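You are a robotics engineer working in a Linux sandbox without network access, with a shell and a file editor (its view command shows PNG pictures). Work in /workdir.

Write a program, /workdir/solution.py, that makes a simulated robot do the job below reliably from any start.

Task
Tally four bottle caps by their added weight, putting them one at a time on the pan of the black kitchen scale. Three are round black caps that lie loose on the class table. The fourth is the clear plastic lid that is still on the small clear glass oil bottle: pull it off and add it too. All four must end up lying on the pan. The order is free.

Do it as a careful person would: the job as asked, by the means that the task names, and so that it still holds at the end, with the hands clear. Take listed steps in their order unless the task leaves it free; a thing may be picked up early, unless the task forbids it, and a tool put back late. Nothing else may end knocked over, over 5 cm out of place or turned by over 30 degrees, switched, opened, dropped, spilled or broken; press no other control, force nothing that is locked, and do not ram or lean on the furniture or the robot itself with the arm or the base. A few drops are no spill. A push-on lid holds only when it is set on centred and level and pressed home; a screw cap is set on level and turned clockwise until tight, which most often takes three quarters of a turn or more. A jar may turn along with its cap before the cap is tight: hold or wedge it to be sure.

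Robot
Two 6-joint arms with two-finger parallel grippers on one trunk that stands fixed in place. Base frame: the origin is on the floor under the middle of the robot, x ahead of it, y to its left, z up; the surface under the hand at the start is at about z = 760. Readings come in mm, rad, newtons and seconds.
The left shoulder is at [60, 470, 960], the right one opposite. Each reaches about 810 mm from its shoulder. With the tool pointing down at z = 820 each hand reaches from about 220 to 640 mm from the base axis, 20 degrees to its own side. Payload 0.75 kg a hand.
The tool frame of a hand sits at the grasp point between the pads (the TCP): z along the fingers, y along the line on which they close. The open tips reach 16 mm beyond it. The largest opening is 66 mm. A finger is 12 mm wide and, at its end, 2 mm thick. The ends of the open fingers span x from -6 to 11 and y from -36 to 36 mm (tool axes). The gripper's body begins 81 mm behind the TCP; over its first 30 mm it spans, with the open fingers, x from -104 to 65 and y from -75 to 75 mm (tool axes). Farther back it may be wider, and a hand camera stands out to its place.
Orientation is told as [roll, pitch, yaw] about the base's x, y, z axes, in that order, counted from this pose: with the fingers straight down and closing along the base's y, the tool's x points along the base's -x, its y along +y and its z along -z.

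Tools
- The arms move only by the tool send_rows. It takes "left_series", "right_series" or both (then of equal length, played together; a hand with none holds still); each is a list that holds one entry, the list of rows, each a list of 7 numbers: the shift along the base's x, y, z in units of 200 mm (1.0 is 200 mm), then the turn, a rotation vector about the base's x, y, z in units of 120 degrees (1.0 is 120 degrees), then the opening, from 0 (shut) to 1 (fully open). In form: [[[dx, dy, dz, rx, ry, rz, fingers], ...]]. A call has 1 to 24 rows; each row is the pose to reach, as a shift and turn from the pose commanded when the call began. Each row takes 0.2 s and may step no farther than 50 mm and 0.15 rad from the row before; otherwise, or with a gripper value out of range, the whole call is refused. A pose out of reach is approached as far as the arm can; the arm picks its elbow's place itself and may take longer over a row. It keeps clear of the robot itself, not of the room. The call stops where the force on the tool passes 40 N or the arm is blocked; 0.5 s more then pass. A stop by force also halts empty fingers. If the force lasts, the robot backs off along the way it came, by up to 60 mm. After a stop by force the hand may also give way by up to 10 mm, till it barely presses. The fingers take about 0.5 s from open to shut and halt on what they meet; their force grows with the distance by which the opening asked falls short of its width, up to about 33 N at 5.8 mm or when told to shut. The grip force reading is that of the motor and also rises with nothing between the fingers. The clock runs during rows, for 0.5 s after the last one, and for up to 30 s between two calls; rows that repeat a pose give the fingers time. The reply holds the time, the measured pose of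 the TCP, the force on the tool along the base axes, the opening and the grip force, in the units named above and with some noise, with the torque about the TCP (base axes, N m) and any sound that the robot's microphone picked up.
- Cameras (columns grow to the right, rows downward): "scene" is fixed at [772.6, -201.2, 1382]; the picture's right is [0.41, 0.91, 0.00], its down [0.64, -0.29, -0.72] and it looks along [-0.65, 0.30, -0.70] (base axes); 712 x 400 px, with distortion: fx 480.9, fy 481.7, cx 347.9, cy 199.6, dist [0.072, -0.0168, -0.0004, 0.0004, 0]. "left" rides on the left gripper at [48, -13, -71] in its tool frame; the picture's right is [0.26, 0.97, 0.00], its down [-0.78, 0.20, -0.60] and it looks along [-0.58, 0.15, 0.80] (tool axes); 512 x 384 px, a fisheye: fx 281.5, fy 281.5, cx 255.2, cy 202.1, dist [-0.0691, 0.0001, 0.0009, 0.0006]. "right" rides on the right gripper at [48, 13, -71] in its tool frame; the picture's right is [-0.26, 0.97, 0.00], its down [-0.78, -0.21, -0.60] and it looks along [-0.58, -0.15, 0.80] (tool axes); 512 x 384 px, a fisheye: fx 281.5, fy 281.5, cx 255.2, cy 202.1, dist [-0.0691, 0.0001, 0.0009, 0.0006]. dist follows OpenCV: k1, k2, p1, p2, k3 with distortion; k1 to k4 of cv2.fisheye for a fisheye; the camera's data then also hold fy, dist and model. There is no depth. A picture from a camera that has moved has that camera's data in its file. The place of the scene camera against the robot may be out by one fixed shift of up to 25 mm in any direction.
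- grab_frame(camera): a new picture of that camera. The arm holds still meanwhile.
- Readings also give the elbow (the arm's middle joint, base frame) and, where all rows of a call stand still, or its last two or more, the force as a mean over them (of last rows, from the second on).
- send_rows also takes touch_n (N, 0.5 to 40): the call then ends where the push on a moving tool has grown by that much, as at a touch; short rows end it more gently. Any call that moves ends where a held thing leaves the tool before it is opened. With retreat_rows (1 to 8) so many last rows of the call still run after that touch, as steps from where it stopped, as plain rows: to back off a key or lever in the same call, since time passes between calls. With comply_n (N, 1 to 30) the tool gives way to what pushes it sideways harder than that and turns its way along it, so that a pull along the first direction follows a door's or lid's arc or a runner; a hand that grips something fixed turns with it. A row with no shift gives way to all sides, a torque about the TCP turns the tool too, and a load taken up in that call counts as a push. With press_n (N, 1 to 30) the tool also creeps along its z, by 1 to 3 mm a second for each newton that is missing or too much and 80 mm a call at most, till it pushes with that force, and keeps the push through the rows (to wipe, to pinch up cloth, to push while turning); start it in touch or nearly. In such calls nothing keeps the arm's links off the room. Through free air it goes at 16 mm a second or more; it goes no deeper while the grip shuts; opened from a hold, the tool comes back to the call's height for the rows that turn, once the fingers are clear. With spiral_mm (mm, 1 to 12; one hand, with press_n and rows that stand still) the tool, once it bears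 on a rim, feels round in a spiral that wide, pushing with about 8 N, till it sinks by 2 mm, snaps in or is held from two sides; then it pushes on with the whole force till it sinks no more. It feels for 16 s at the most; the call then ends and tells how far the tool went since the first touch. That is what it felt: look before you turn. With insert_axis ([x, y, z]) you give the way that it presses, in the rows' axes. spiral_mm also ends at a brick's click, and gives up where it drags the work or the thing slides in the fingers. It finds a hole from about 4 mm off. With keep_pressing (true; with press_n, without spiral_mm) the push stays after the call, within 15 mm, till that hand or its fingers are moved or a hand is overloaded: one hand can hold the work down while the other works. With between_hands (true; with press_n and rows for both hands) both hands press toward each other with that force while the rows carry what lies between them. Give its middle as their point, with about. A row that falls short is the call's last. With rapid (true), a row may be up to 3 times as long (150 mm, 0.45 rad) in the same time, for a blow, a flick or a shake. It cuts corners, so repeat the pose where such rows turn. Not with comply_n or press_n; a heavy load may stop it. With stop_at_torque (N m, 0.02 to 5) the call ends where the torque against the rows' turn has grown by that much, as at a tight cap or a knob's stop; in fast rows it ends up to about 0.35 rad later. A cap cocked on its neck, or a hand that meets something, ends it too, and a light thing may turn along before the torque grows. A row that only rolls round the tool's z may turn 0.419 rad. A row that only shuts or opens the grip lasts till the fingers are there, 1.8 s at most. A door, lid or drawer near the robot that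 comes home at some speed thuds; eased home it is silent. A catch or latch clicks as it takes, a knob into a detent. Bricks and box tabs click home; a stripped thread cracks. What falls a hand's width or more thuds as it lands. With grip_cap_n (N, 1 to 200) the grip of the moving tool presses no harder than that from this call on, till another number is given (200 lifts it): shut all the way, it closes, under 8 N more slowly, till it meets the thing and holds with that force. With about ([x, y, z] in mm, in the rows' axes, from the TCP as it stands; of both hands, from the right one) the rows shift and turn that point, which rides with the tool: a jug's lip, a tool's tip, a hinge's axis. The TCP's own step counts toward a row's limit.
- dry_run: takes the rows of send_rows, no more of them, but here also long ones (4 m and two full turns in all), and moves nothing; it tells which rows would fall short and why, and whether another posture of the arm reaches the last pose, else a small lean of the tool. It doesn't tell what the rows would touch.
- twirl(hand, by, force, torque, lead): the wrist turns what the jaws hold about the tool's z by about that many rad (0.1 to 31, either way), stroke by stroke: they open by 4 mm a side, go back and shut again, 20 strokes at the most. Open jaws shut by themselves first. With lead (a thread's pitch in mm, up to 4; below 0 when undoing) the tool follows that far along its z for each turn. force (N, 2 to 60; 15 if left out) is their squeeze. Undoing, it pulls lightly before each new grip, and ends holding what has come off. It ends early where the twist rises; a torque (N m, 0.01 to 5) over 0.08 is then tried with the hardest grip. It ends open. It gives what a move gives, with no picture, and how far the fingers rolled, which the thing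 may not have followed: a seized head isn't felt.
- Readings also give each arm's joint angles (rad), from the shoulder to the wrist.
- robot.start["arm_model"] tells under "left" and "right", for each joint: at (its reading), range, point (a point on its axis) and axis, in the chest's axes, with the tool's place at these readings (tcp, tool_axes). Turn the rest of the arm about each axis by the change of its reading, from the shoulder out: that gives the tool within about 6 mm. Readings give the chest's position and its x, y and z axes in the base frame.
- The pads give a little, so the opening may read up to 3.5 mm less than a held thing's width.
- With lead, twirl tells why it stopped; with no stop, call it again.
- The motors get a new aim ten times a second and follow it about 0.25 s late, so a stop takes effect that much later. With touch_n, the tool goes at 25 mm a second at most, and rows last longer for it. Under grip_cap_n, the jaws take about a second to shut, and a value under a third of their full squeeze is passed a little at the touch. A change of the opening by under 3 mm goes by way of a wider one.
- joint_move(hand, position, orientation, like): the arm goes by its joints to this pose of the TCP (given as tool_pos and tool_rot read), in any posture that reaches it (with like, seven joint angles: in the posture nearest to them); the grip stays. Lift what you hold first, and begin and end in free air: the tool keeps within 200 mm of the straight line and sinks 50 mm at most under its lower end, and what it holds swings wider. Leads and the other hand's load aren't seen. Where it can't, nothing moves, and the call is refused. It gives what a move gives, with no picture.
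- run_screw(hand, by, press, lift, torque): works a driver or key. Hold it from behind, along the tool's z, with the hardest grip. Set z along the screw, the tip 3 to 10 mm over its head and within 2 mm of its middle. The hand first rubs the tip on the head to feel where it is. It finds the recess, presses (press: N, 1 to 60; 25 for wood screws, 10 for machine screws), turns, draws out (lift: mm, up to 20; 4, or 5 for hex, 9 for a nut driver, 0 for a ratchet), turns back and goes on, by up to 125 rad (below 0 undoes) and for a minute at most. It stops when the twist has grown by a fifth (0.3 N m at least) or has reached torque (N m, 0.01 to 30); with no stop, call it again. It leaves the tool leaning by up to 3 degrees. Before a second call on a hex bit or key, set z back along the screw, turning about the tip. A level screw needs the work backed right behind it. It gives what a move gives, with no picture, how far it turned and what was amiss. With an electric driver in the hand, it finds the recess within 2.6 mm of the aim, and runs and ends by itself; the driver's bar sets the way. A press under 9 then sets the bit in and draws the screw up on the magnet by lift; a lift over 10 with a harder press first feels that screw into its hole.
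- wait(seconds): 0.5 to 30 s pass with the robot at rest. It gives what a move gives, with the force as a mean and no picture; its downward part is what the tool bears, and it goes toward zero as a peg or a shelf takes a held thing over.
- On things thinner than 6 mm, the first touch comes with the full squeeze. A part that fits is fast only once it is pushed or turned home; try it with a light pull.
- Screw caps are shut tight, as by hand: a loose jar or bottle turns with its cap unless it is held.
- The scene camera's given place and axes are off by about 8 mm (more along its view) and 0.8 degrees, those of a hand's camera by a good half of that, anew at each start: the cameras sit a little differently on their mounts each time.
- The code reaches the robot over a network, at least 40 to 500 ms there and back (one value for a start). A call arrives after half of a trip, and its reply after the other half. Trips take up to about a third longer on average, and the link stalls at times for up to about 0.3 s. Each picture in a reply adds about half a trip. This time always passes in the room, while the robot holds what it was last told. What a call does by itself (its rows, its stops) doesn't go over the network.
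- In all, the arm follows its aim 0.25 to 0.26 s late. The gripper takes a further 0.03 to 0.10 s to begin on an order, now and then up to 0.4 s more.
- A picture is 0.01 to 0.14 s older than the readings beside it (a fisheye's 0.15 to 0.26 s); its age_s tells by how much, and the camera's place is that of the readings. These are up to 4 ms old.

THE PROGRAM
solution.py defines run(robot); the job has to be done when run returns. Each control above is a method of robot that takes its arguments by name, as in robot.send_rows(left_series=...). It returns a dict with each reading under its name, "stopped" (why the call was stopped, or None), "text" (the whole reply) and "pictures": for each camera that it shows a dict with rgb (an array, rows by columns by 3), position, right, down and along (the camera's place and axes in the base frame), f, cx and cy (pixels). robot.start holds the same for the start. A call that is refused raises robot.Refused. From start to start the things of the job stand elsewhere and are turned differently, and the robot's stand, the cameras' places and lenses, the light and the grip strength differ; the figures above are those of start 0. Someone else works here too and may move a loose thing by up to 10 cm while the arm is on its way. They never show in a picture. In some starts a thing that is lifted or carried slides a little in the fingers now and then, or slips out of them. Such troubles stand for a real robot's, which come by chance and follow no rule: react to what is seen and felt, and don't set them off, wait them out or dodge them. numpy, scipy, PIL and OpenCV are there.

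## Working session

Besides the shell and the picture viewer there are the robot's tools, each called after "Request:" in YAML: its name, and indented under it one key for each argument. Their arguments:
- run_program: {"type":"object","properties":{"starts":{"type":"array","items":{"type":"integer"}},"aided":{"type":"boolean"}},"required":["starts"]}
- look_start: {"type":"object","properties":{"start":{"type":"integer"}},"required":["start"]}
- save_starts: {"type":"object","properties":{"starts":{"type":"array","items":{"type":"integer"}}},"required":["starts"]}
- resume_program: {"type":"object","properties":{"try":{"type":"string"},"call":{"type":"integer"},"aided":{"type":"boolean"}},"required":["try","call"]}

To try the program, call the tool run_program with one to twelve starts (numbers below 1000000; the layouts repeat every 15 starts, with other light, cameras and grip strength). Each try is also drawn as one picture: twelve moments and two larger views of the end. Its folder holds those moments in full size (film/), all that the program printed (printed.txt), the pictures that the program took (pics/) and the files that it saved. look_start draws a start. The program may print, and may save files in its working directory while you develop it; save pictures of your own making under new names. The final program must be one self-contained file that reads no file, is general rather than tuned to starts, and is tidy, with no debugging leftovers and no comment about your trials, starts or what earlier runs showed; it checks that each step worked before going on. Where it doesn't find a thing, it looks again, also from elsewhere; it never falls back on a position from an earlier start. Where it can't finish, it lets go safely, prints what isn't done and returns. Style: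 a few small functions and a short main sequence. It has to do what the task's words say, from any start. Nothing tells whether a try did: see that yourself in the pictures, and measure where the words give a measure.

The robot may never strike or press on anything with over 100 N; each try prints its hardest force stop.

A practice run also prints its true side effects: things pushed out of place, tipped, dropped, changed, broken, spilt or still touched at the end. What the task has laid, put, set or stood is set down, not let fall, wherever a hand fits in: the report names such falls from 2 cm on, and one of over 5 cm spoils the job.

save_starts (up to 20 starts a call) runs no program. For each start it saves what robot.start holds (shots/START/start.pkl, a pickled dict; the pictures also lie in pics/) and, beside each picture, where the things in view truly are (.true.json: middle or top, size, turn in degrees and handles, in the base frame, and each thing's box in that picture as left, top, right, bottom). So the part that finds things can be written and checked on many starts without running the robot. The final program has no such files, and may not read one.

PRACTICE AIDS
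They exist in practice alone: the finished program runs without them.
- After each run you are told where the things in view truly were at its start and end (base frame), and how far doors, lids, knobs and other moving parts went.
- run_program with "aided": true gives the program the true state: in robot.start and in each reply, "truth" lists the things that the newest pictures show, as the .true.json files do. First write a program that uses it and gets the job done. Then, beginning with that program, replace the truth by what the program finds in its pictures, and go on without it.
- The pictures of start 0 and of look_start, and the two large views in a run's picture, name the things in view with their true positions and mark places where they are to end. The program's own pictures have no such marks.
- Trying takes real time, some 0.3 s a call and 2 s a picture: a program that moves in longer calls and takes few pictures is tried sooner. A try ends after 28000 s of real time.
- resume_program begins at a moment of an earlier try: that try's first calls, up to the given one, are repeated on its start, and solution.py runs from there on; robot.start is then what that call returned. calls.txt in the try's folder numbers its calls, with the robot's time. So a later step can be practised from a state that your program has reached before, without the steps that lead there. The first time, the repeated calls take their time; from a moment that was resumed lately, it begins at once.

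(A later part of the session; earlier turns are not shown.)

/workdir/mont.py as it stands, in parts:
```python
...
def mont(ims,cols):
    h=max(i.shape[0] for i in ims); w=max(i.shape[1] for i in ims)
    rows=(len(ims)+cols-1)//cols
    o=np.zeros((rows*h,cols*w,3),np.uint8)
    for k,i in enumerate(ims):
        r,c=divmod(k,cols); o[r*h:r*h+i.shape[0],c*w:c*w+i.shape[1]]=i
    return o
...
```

```bash
cd /workdir && cat task.py && echo ------- && cat dev.py && echo ------- && cat c6.py && echo ------ && cat c5.py && echo ----- && cat rep.py && echo ---- && cat c4.py
```

```text
PINCH = frame((-2, 0, -11))
HAND_BODY = np.vstack([grid((0, 0, -93), (24, 75, 12), (12, 15, 24)), grid((50, 0, -80), (15, 22, 12), (15, 11, 24)),
                       grid((-80, 0, -92), (25, 24, 0), (12.5, 12, 1))])


def sight_scale(arm, swing=0, pitch=70):
    pose = aimed((-18, 0, PAN_TOP), arm.heading(np.zeros(2)) - swing * arm.side, pitch)
    arm.move(pose @ frame((36, 0, -220)), 30, 20)
    return View(arm).hide_fingers()


def get_bearings(arm):
    views = []
    for x, y, z, heading, pitch in (290, 120, 1010, -35, 68), (270, 40, 1040, -15, 72):
        arm.move(arm.base @ aimed((x, y * arm.side, z), heading * arm.side, pitch), 30, 20)
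        views.append(View(arm))
    seat_camera(arm, views)
    find_scale(views[1].place().hide_fingers())
    fit_scale(views[1])
    fit_scale(views[0].place().hide_fingers())
    fit_scale(sight_scale(arm))
    fit_scale(sight_scale(arm, 25, 52))


def clearance(pose, width, things):
    points = apply(pose, np.vstack([finger_points(width, -1), finger_points(width, 1), HAND_BODY]))
    gaps = [(abs(points - (-18, 0, TABLE)) - (110, 85, 18)).max(1)]
    for x, y, radius, top in things:
        gaps.append(np.maximum(norm(points[:, :2] - (x, y), axis=1) - radius, points[:, 2] - top))
    return np.min(gaps)


def pull_lid(left, right):
    right.park(); get_bearings(left)
    B = true_xy('plastic lid')[0]
    lid = backed(aimed((*B, 851), -110, 50), 8)
    left.move(backed(lid, 110, 30)); View(left)
    get_bearings(right)
    B = true_xy('plastic lid')[0]
    swing = next(s for s in (20, 15, 10, 5) if right.reaches(backed(aimed((*B, 806), right.heading(B) + s, 35), 4)) or s == 5)
    note('swing', swing)
    hold = lambda: backed(aimed((*true_xy('oil bottle')[0], 806), right.heading(B) + swing, 35), 4)
    right.move(backed(hold(), 120, 30)); View(right); View(left)
    right.move(backed(hold(), 60), within=2); View(right); View(left)
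    h = hold(); right.move(h, 10); View(right); right.grip(0); note('hold', right.width, true_xy('oil bottle')[0] - B); View(right)
    top = lambda: aimed((*true_xy('plastic lid')[0], 851), -110, 50) @ PINCH
    left.move(backed(top(), 55), within=2); View(left)
    t = top(); left.move(t, 10, 2); View(left); left.grip(0); View(left); note('lid', left.width, true_at('plastic lid'))
    left.push(backed(t, 0, 30), 4); note('pop' in left.reply['text'], left.width); View(left); View(right); note(true_at('plastic lid'), true_at('oil bottle'))
    right.push(h); right.grip(OPEN); right.move(backed(h, 90), 10); View(right); right.move(backed(h, 120, 50)); right.park()
    down = aimed((-30, 33, PAN_TOP + 13), -110, 50) @ PINCH
    left.move(backed(down, 0, 90)); View(left)
    left.move(backed(down, 0, 20), within=3); View(left); left.push(down, 5); View(left); note(true_at('plastic lid'))
    left.grip(OPEN); View(left); note(true_at('plastic lid')); left.move(backed(down, 0, 130)); View(left)
    fit_scale(sight_scale(left))


def move_cap(arm, cap, spot):
    near = lambda: min(true_xy('bottle cap'), key=lambda c: norm(c - cap))
    heading = arm.heading(cap)
    at = lambda xy, z: aimed((*xy, z + 10), heading, 70) @ PINCH
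    arm.opening = 46
    arm.move(backed(at(near(), TABLE), 120)); fit_scale(View(arm).hide_fingers())
    arm.move(backed(at(near(), TABLE), 35), within=3); View(arm)
    g = at(near(), TABLE); note('clear', clearance(g, 46, [(*true_xy('oil bottle')[0], 25, 856)]))
    if norm(difference(arm.pose, backed(g, 35))[:3]) > 5:
        note('MOVED'); arm.move(backed(arm.pose, 80)); arm.move(backed(g, 115)); View(arm); arm.move(backed(g, 35), within=3); View(arm)
    arm.push(g, 8); View(arm); note('at cap', difference(g, arm.pose)[:3]); arm.grip(0); note('width', arm.width)
    arm.move(backed(g, 0, 40), 10); View(arm)
    d = at(spot, PAN_TOP + 2)
    arm.move(backed(d, 0, 20), within=3); View(arm); arm.push(d, 5); View(arm)
    note('put', difference(d, arm.pose)[:3], arm.width, min(true_at('bottle cap'), key=lambda c: norm(c[:2] - spot)) - [*spot, 0, 0])
    arm.grip(40); arm.move(backed(d, 0, 60), 10); View(arm); arm.opening = OPEN
    fit_scale(sight_scale(arm))


def main(robot):
    left, right = Arm(robot, "left"), Arm(robot, "right")
    pull_lid(left, right)
    caps = sorted(true_xy('bottle cap'), key=lambda c: -c[1] - c[0] / 10)
    move_cap(left, caps[0], (35, 35)); left.park()
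    fit_scale(sight_scale(right))
    move_cap(right, caps[1], (32, -35))
    move_cap(right, caps[2], (-32, -35))
-------


import pickle, traceback
np.set_printoptions(precision=1, suppress=True, linewidth=170)
LOG, TRUE = [], {}
def note(*a):
    line = ' '.join(str(round(float(x), 2) if isinstance(x, (float, np.floating)) else x) for x in a)
    open('notes.txt', 'a').write('[%d %s] ' % (len(LOG), TRUE.get('t')) + line + '\n')
def absorb(tr):
    new = {}
    for t in tr or []: new.setdefault(t['name'], []).append(t)
    for k, v in new.items():
        if len(v) >= len(TRUE.get(k, [])) or k == 'bottle cap': TRUE[k] = v
def true_at(name):
    P = TRUE['kitchen scale pan'][0]['top']
    return [np.r_[np.array(t['centre']) - [P[0], P[1], 0], t.get('tilt', 0)] for t in TRUE[name]]
def true_xy(name): return [t[:2] for t in true_at(name)]
class Spy:
    def __init__(s, robot): s.robot, s.start, s.Refused, s.last = robot, robot.start, robot.Refused, robot.start; absorb(s.start.get('truth'))
    def grab_frame(s, camera):
        r = s.robot.grab_frame(camera=camera); absorb(r.get('truth')); a = ARMS.get(camera)
        LOG.append((camera, r, s.last, a and dict(base=a.base, offsets=a.offsets, mount=a.mount, doubt=a.doubt))); return r
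    def send_rows(s, **k):
        s.last = r = s.robot.send_rows(**k); TRUE['t'] = r['time']; h = next(iter(k))[:-7]
        odd = [l for l in r['text'].split('\n') if not l.startswith(('left_', 'right_', 'chest', 'time', 'left joints', 'right joints'))]
        if odd or r['stopped']: note('  !!', h, r['stopped'], odd, r[h + '_width'], r[h + '_force'])
        return r
ARMS = {}; _init = Arm.__init__
def _spy_init(s, robot, hand): _init(s, robot, hand); ARMS[hand] = s
Arm.__init__ = _spy_init
if 'main' not in globals(): main = run
def run(robot):
    LOG.clear(); TRUE.clear()
    try: main(Spy(robot))
    except Exception: print(traceback.format_exc()[-500:]); note(traceback.format_exc())
    finally: pickle.dump((robot.start, LOG), open('log.pkl', 'wb'))
-------
from c5 import *
import warnings; warnings.simplefilter('ignore')
CAP=np.array([(-13.4,15.5),(13.2,15.5),(13.6,0)]); LID=np.array([(-23.6,9.5),(23.3,9.5),(23.5,.5)]); BOT=np.vstack([LID+[0,84],[(24.5,5),(23.5,40)]])
ARC=np.exp(1j*np.linspace(-1.6,1.6,15))
SL=float(sys.argv[3]) if len(sys.argv)>3 else .25
def surf(xy): return np.where((abs(xy-[-18,0])<[110,85]).all(-1),780,762)
def score(v,F,shape,xy):
    out=[]
    for p in np.array_split(xy,len(xy)//4000+1):
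        to=(v.camera[:2,3]-p)@[1,1j]; z=(p@[1,1j])[:,None,None]+(to/abs(to))[:,None,None]*shape[:,:1]*np.r_[0,ARC]
        u=v.pixels(np.stack([z.real,z.imag,0*z.real+surf(p)[:,None,None]+shape[:,1:]],-1)); w=u@[1,1j]; u=u[...,2:-1,:]
        d=np.sqrt(cv2.remap(F,u.reshape(len(p),-1,2).astype('f4'),None,1).reshape(u.shape)@[1,-1j])
        slant=(d*(w[...,3:]-w[...,1:-2])).real/((d*(w[...,2:-1]-w[...,:1])).real+1e-9)/.453
        out.append(np.sqrt((abs(d)**2/(1+(slant/SL)**4)).mean(2)).mean(1)**2)
    return np.concatenate(out)
if __name__=='__main__':
  G=grid(0,(190,240),(2,2)); res={}; eps,sg=map(float,sys.argv[1:3])
  for run in sorted(glob.glob('runs/009_*')):
    for i,v,T in placed(run):
        if i not in(1,2,4,7,9,11,15,26,27,28,37,35,51): continue
        F=field(v.hide_fingers(),eps,sg); jobs=[]
        if i<16: jobs+=[('bottle',BOT,T['plastic lid'])]
        if i in(26,35,51) and T['plastic lid'][0][2]<800: jobs+=[('lid',LID,T['plastic lid'])]
        if i in(1,26,27,28,37,35,51): jobs+=[('cap',CAP,T['bottle cap'])]
        for n,shape,tr in jobs:
            s=score(v,F,shape,G); far=np.min([norm(G-c[:2],axis=1) for c in tr],0)>shape[0,0]*-1.2; res.setdefault((n,i,'false'),[]).append((s[far].max(),*G[far][s[far].argmax()]))
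            for c in tr:
                if np.isnan(v.sample(v.pixels(c+15*U))).any(): continue
                g=grid(c[:2],(10,10),(.5,.5)); s=score(v,F,shape,g); res.setdefault((n,i,'pan' if 780<c[2]<800 else 'true'),[]).append((s.max(),*(g[s.argmax()]-c[:2])))
  for k in sorted(res):
    r=np.array(res[k]); print(k,len(r),'%.2f %.2f %.2f'%(r[:,0].min(),np.median(r[:,0]),r[:,0].max()),r[np.argsort(-r[:,0])[:3],1:].ravel() if k[2]=='false' else (r[:,1:].mean(0).round(1).tolist(),abs(r[:,1:]).max(0).tolist()))
------
from rep import *
def placed(run):
    cams=pickle.load(open(run+'/cam.pkl','rb'))
    for i,v,T,P in views(run): v.camera,v.tool=cams[i]; yield i,v,T
def field(v,eps=.02,s=.8):
    g=np.log(v.grey); h=np.log(cv2.GaussianBlur(v.lens["rgb"].mean(2,dtype="f4"),(0,0),3)+8); g=g-h; gy,gx=np.gradient(g); d=gx+1j*gy; f=np.nan_to_num(d*d/(abs(d)**2+eps**2)); return cv2.GaussianBlur(np.dstack([f.real,f.imag]).astype('f4'),(0,0),s)
A=np.linspace(0,2*np.pi,36,endpoint=False); U=np.c_[np.cos(A),np.sin(A),0*A]
def ring(v,F,X):
    u=v.pixels(X); t=(np.roll(u,1,-2)-np.roll(u,-1,-2))@[1,1j]; f=cv2.remap(F,u.reshape(-1,u.shape[-2],2).astype('f4'),None,1).reshape(u.shape)@[1,1j]
    return -(f*t.conj()/t).real
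if __name__=='__main__':
  RS=np.arange(4,30,.5); ZS=np.arange(-14,10,.5); acc={}
  for run in sorted(glob.glob('runs/009_*')):
    for i,v,T in placed(run):
        jobs=[]
        if i in(2,3,4,7,8): jobs+=[('lid on bottle',T['plastic lid'][0]),('bottle foot',T['plastic lid'][0]-[0,0,85]),('oil',T['plastic lid'][0]-[0,0,46])]
        if i in(26,34,35,43) and T['plastic lid'][0][2]<800: jobs+=[('lid on pan',T['plastic lid'][0])]
        if i in(2,7,27,36,44,51): jobs+=[('cap' if c[2]<775 else 'cap on pan',c) for c in T['bottle cap']]
        if jobs: F=field(v.hide_fingers())
        for n,c in jobs:
            s=ring(v,F,c+RS[None,:,None,None]*U+ZS[::-1,None,None,None]*[0,0,1]); near=U@(v.camera[:3,3]-c)>0
            acc.setdefault(n,[]).append(np.hstack([s[...,near].mean(-1),s[...,~near].mean(-1)]))
  ims=[]
  for n,a in acc.items():
    m=np.mean(a,0); im=cv2.resize(cv2.applyColorMap((np.clip(m,0,1)*255).astype('u1'),cv2.COLORMAP_JET),None,fx=5,fy=5,interpolation=0); cv2.putText(im,n,(3,14),0,.5,(255,255,255)); im[95::50,60::50]=255; ims.append(im)
    for nm,h in(('near',m[:,:52]),('far',m[:,52:])): k=np.unravel_index(h.argmax(),h.shape); print(n,nm,'r',RS[k[1]],'dz',ZS[::-1][k[0]],'%.2f'%h.max())
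  cv2.imwrite('v/a.png',mont(ims,3))
-----
import pickle,sys,time,glob,lib; from lib import *; from mont import mont
np.set_printoptions(precision=1,suppress=True,linewidth=190)
lib.note=lambda *a:None
class Fake:
    def grab_frame(s,camera): return s.r
def views(run,post=False):
    "yield (i,view,truthdict,P): view placed with the calibration held at the time (post: at that camera's next picture)"
    st,L=pickle.load(open(f'{run}/log.pkl','rb')); R=Fake(); R.start=st; A={h:Arm(R,h) for h in('left','right')}; P=None
    for i,(c,r,s,k) in enumerate(L):
        if c=='scene': continue
        if post: k=next((x[3] for x in L[i+1:] if x[0]==c),k)
        a=A[c]; R.r=r; a.read(s); a.__dict__.update(k); T={}
        for t in r.get('truth',[])+([] if P else st.get('truth',[])):
            if t['name']=='kitchen scale pan': P=t['top']
        for t in r.get('truth',[]):
            if 'centre' in t: T.setdefault(t['name'],[]).append(np.array(t['centre'])-[P[0],P[1],0])
        yield i,View(a),T,P
def draw(v,*pts,s=1):
    im=cv2.resize(v.lens['rgb'][...,::-1],None,fx=s,fy=s,interpolation=cv2.INTER_CUBIC)
    for X,col in zip(pts,[(0,0,255),(0,255,0),(255,0,0)]):
        for u in v.pixels(X).reshape(-1,2): cv2.circle(im,tuple(np.round((u+.5)*s-.5).astype(int).tolist()),1,col,-1)
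    return im
----
# replay the calibration on logs; cache placed views
from rep import *
REF={(o['run'],o['i']):o for o in pickle.load(open('ref.pkl','rb'))}; N=[]; lib.note=lambda *a:N.append(a)
def replay(run):
    st,L=pickle.load(open(f'{run}/log.pkl','rb')); R=Fake(); R.start=st; A={h:Arm(R,h) for h in('left','right')}; V=[]; out=[]; s_=''
    P=[t['top'] for t in st['truth'] if t['name']=='kitchen scale pan'][0]
    for i,(c,r,s,k) in enumerate(L):
        a=A[c]; R.r=r; a.read(s); v=View(a); V.append(v); N.clear()
        if i in(1,6): seat_camera(a,V[-2:]); find_scale(v.place().hide_fingers()); N.clear(); fit_scale(v); fit_scale(V[-2].place().hide_fingers()); out[-1]=(V[-2].place().camera,V[-2].tool)
        if i in(2,3,7,8,26,34,35,43,51): fit_scale(v.hide_fingers())
        out.append((v.place().camera,v.tool))
        for n in N: s_+=' %s%d/%d'%('' if n[2] else 'X',n[3],n[6])
        if N and (run,i) in REF: s_+='(%.1f)'%norm(apply(v.camera@inv(REF[run,i]['camera']),[0,120*a.side,770])-[0,120*a.side,770])
    print(run[-2:],s_); pickle.dump(out,open(run+'/cam.pkl','wb'))
for run in sorted(glob.glob('runs/00[89]_*')): replay(run)
```

```bash
cd /workdir && cat mont.py && ls runs
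```

```text
import cv2,numpy as np,sys
def mont(ims,cols):
    h=max(i.shape[0] for i in ims); w=max(i.shape[1] for i in ims)
    rows=(len(ims)+cols-1)//cols
    o=np.zeros((rows*h,cols*w,3),np.uint8)
    for k,i in enumerate(ims):
        r,c=divmod(k,cols); o[r*h:r*h+i.shape[0],c*w:c*w+i.shape[1]]=i
    return o
if __name__=='__main__':
    out=sys.argv[1]; cols=int(sys.argv[2]); sc=float(sys.argv[3])
    ims=[]
    for f in sys.argv[4:]:
        i=cv2.imread(f); i=cv2.resize(i,None,fx=sc,fy=sc,interpolation=cv2.INTER_CUBIC if sc>1 else cv2.INTER_AREA)
        cv2.putText(i,f[-30:],(3,12),0,0.4,(0,255,255),1); ims.append(i)
    cv2.imwrite(out,mont(ims,cols))
002_start13
003_start4
004_start0
004_start1
004_start7
005_start4
005_start6
006_start4
006_start6
007_start0
007_start11
007_start5
008_start21
008_start22
009_start23
009_start24
009_start25
009_start26
009_start27
009_start28
009_start29
009_start30
009_start31
009_start32
```

View /workdir/start0/pics/000_scene.png

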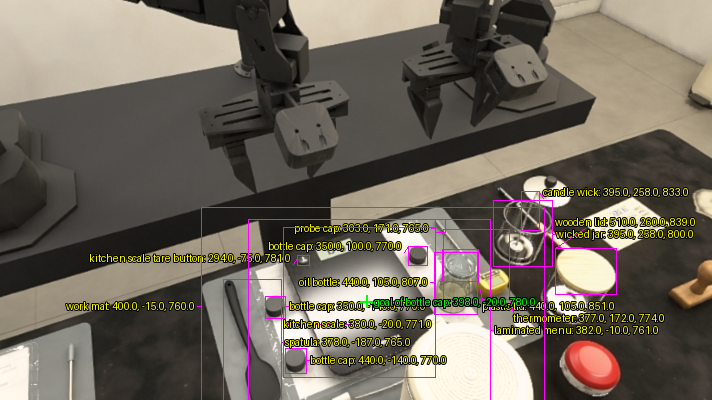

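```bash
cd /workdir && ls runs/009_start23 runs/009_start23/film && cat runs/009_start23/notes.txt | cut -c1-220 && ls runs/*.png 2>/dev/null | head; python -c "
import json;print(json.dumps(json.load(open('shots/3/pics/000_scene.true.json')))[:3500])"
```

```text
runs/009_start23:
calls.txt
cam.pkl
film
film.png
log.pkl
notes.txt
pics
printed.txt
solution.py

runs/009_start23/film:
00_0s.png
01_12s.png
02_27s.png
03_39s.png
04_51s.png
05_64s.png
06_85s.png
07_98s.png
08_109s.png
09_122s.png
10_139s.png
11_150s.png
[2 8.0] mount left [3.6 1.6 3.5] 0.73
[2 8.0] find scale left [452. -26.   0.] 0.98
[2 8.0] scale left [0. 0. 2.] 1.0 fit 119 0.35 [  0.    0.1   0.1   0.    1.2  -0.7   7.9 -12.8   0.1  -1.6]
[2 8.0] scale left [0. 3. 2.] 0.81 fit 101 0.35 [ 0.1 -0.   0.2 -0.1  0.1  3.2 -3.3 -8.3 -0.4 -2.9]
[3 12.4] scale left [-3.  0. -2.] 0.81 fit 91 0.35 [-0.7 -0.3  0.   0.4 -0.3 -2.4  0.7  4.  -0.4  1.6]
[4 15.0] scale left [3. 9. 0.] 0.7 fit 92 0.6 [ 0.1 -0.2 -0.   0.2  0.  -0.1  0.9 -0.9 -1.4  0.1]
[7 22.4] mount right [2.  3.1 0.1] 0.82
[7 22.4] find scale right [476. -34.   0.] 0.62
[7 22.4] scale right [ 0. -3.  0.] 0.62 fit 118 0.35 [ -0.2  -0.4  -0.3   4.   -0.3   1.1  34.9 -10.2   0.5   1.9]
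[7 22.4] scale right [0. 3. 0.] 0.79 fit 103 0.15 [-0.  -0.1  0.2  0.4 -0.3 -2.  -0.1 -6.3 -0.2 -1.6]
[8 26.5] scale right [3. 3. 2.] 0.94 fit 114 0.15 [-0.  -0.2  0.3 -0.1  0.2 -0.5  0.3 -0.2 -0.2 -0.4]
[9 29.2] scale right [ 3.  0. -2.] 0.73 fit 112 0.15 [-0.  -0.2  0.6 -0.8 -0.3 -0.1  0.4  2.2  1.7 -0.1]
[9 29.2] swing 20
[14 38.8] hold 46.8 [0. 0.]
[17 46.2]   !! left None ['heard: pop'] 44.4 [5.9, -2.3, -0.6]
[18 46.2] lid 44.4 [array([ 38., 132., 850.,   1.])]
[18 49.1] False 44.4
[20 49.1] [array([ 36., 131., 878.,   1.])] [array([ 43., 129., 807.,   0.])]
[24 69.0] [array([-36.,  33., 791.,   1.])]
[25 71.3] [array([-36.,  33., 785.,   0.])]
[27 77.8] scale left [0. 0. 0.] 0.94 fit 109 0.4 [-0.1 -0.4  0.3 -0.6  0.4  0.  -1.8 -2.   0.1 -0.2]
[28 80.3] scale left [0. 0. 0.] 0.76 fit 90 0.35 [ 0.  -0.  -0.1  0.1  0.2 -0.1 -0.1  0.  -0.9  0.2]
[29 82.6] clear 9.8
[30 84.9] at cap [ 0.3 -0.4 -0.1]
[30 86.6] width 24.7
[33 94.5] put [-0.2 -0.4 -0.1] 24.7 [  4.   5. 788.   0.]
[35 100.4] scale left [0. 3. 0.] 0.92 fit 111 0.15 [-0.  -0.1 -0.1 -0.3  0.1  0.1 -1.3 -0.3 -0.5 -0.1]
[36 105.9] scale right [ 3. -6.  0.] 0.94 fit 115 0.15 [ 0.  -0.1  0.1  0.6 -0.1  0.3 -0.3  0.1 -0.3  0.1]
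[37 108.8] scale right [ 6.  0. -2.] 0.37
[38 111.0] clear 7.39
[39 113.3] at cap [ 0.3 -0.9  1.1]
[39 114.6] width 26.1
[42 122.3] put [-0.4  0.2  1.5] 26.1 [  1.   0. 791.   0.]
[44 128.6] scale right [ 0. -3.  0.] 0.93 fit 114 0.15 [ 0.  -0.1  0.  -0.  -0.   0.1 -0.1 -0.1 -0.4  0. ]
[45 131.2] scale right [ 3. -6. -2.] 0.73 fit 98 0.4 [ 0.   0.  -0.1  0.1  0.2 -0.5 -0.2  0.3 -0.9 -0.1]
[46 133.4] clear 9.22
[47 135.7] at cap [-0.8  1.4  0.4]
[47 136.9] width 26.5
[50 143.5] put [0.2 0.  0.1] 26.5 [  0.  -1. 790.   0.]
[52 149.4] scale right [ 0. -3.  0.] 0.93 fit 114 0.15 [-0.  -0.1  0.  -0.2 -0.   0.5 -0.1  0.1 -0.4  0. ]
{"time_s": 0.0, "things": [{"name": "bottle cap", "centre": [400.0, 150.0, 770.0], "size": [28.0, 28.0, 16.0], "yaw": -90.0, "tilt": 0, "foot_top_z": [762.0, 778.0], "box": [342, 333, 363, 357]}, {"name": "kitchen scale pan", "top": [448.0, 30.0, 780.0], "size": [146.0, 140.0], "yaw": -90.0}, {"name": "bottle cap", "centre": [400.0, -90.0, 770.0], "size": [28.0, 28.0, 16.0], "yaw": -90.0, "tilt": 0, "foot_top_z": [762.0, 778.0], "box": [274, 231, 291, 250]}, {"name": "bottle cap", "centre": [490.0, -90.0, 770.0], "size": [28.0, 28.0, 16.0], "yaw": -90.0, "tilt": 0, "foot_top_z": [762.0, 778.0], "box": [220, 250, 240, 268]}, {"name": "oil bottle", "centre": [490.0, 155.0, 807.0], "size": [49.0, 49.0, 91.0], "yaw": -90.0, "tilt": 0, "foot_top_z": [762.0, 853.0], "box": [269, 320, 312, 395]}, {"name": "kitchen scale tare button", "centre": [344.0, -25.0, 781.0], "handles": [[344.0, -25.0, 782.0]], "moves": "slides", "axis": [0.0, 0.0, -1.0], "now": -0.0, "shut_open": [0.0, 2.0], "box": [325, 243, 336, 251]}, {"name": "spatula", "centre": [428.0, -137.0, 765.0], "size": [207.0, 40.0, 10.0], "yaw": -1.0, "tilt": 4, "foot_top_z": [759.0, 772.0], "box": [193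, 209, 310, 256]}, {"name": "kitchen scale", "centre": [430.0, 30.0, 771.0], "size": [170.0, 220.0, 18.0], "yaw": -90.0, "tilt": 0, "foot_top_z": [762.0, 780.0], "box": [208, 236, 384, 362]}, {"name": "laminated menu", "centre": [432.0, 40.0, 761.0], "size": [302.0, 230.0, 1.0], "yaw": -91.0, "tilt": 0, "foot_top_z": [761.0, 762.0], "box": [192, 223, 419, 402]}, {"name": "work mat", "centre": [450.0, 35.0, 760.0], "size": [428.0, 276.0, 1.0], "yaw": -90.0, "tilt": 0, "foot_top_z": [760.0, 761.0], "box": [157, 201, 449, 403]}, {"name": "wick tube", "centre": [564.0, -111.0, 767.0], "size": [13.0, 11.0, 134.0], "yaw": 2.0, "tilt": 90, "foot_top_z": [761.0, 772.0], "box": [164, 241, 198, 300]}, {"name": "plastic lid", "centre": [490.0, 155.0, 851.0], "size": [47.0, 47.0, 10.0], "yaw": -90.0, "tilt": 0, "foot_top_z": [846.0, 856.0], "box": [267, 317, 308, 354]}, {"name": "wooden lid", "centre": [568.0, -283.0, 839.0], "size": [74.0, 74.0, 17.0], "yaw": -90.0, "tilt": 0, "foot_top_z": [830.0, 847.0], "box": [119, 160, 165, 188]}, {"name": "screw lid", "centre": [647.0, -95.0, 840.0], "size": [70.0, 70.0, 15.0], "yaw": -95.0, "tilt": 0, "foot_top_z": [832.0, 847.0]}, {"name": "melter lid", "centre": [650.0, 36.0, 938.0], "size": [129.0, 115.0, 17.0], "yaw": 174.0, "tilt": 0, "foot_top_z": [930.0, 946.0], "box": [38, 232, 166, 310]}, {"name": "probe cap", "centre": [355.0, -358.0, 765.0], "size": [7.0, 6.0, 27.0], "yaw": -92.0, "tilt": 90, "foot_top_z": [761.0, 768.0], "box": [245, 156, 258, 162]}]}
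```

```bash
cd /workdir && cat > m1.py <<'E'
import pickle,sys,cv2; from mont import mont
st,L=pickle.load(open(sys.argv[1]+'/log.pkl','rb')); cols=int(sys.argv[2]); ims=[]
for i in map(int,sys.argv[3:]):
    c,r=L[i][:2]; im=r['pictures'][c]['rgb'][...,::-1].copy(); cv2.putText(im,'%d %s'%(i,c),(3,14),0,.5,(0,255,255)); ims.append(im)
cv2.imwrite('v/a.png',mont(ims,cols))
E
python m1.py runs/009_start23 3 1 2 4 6 7 11 15 26 28
```

```text
(no output)
```

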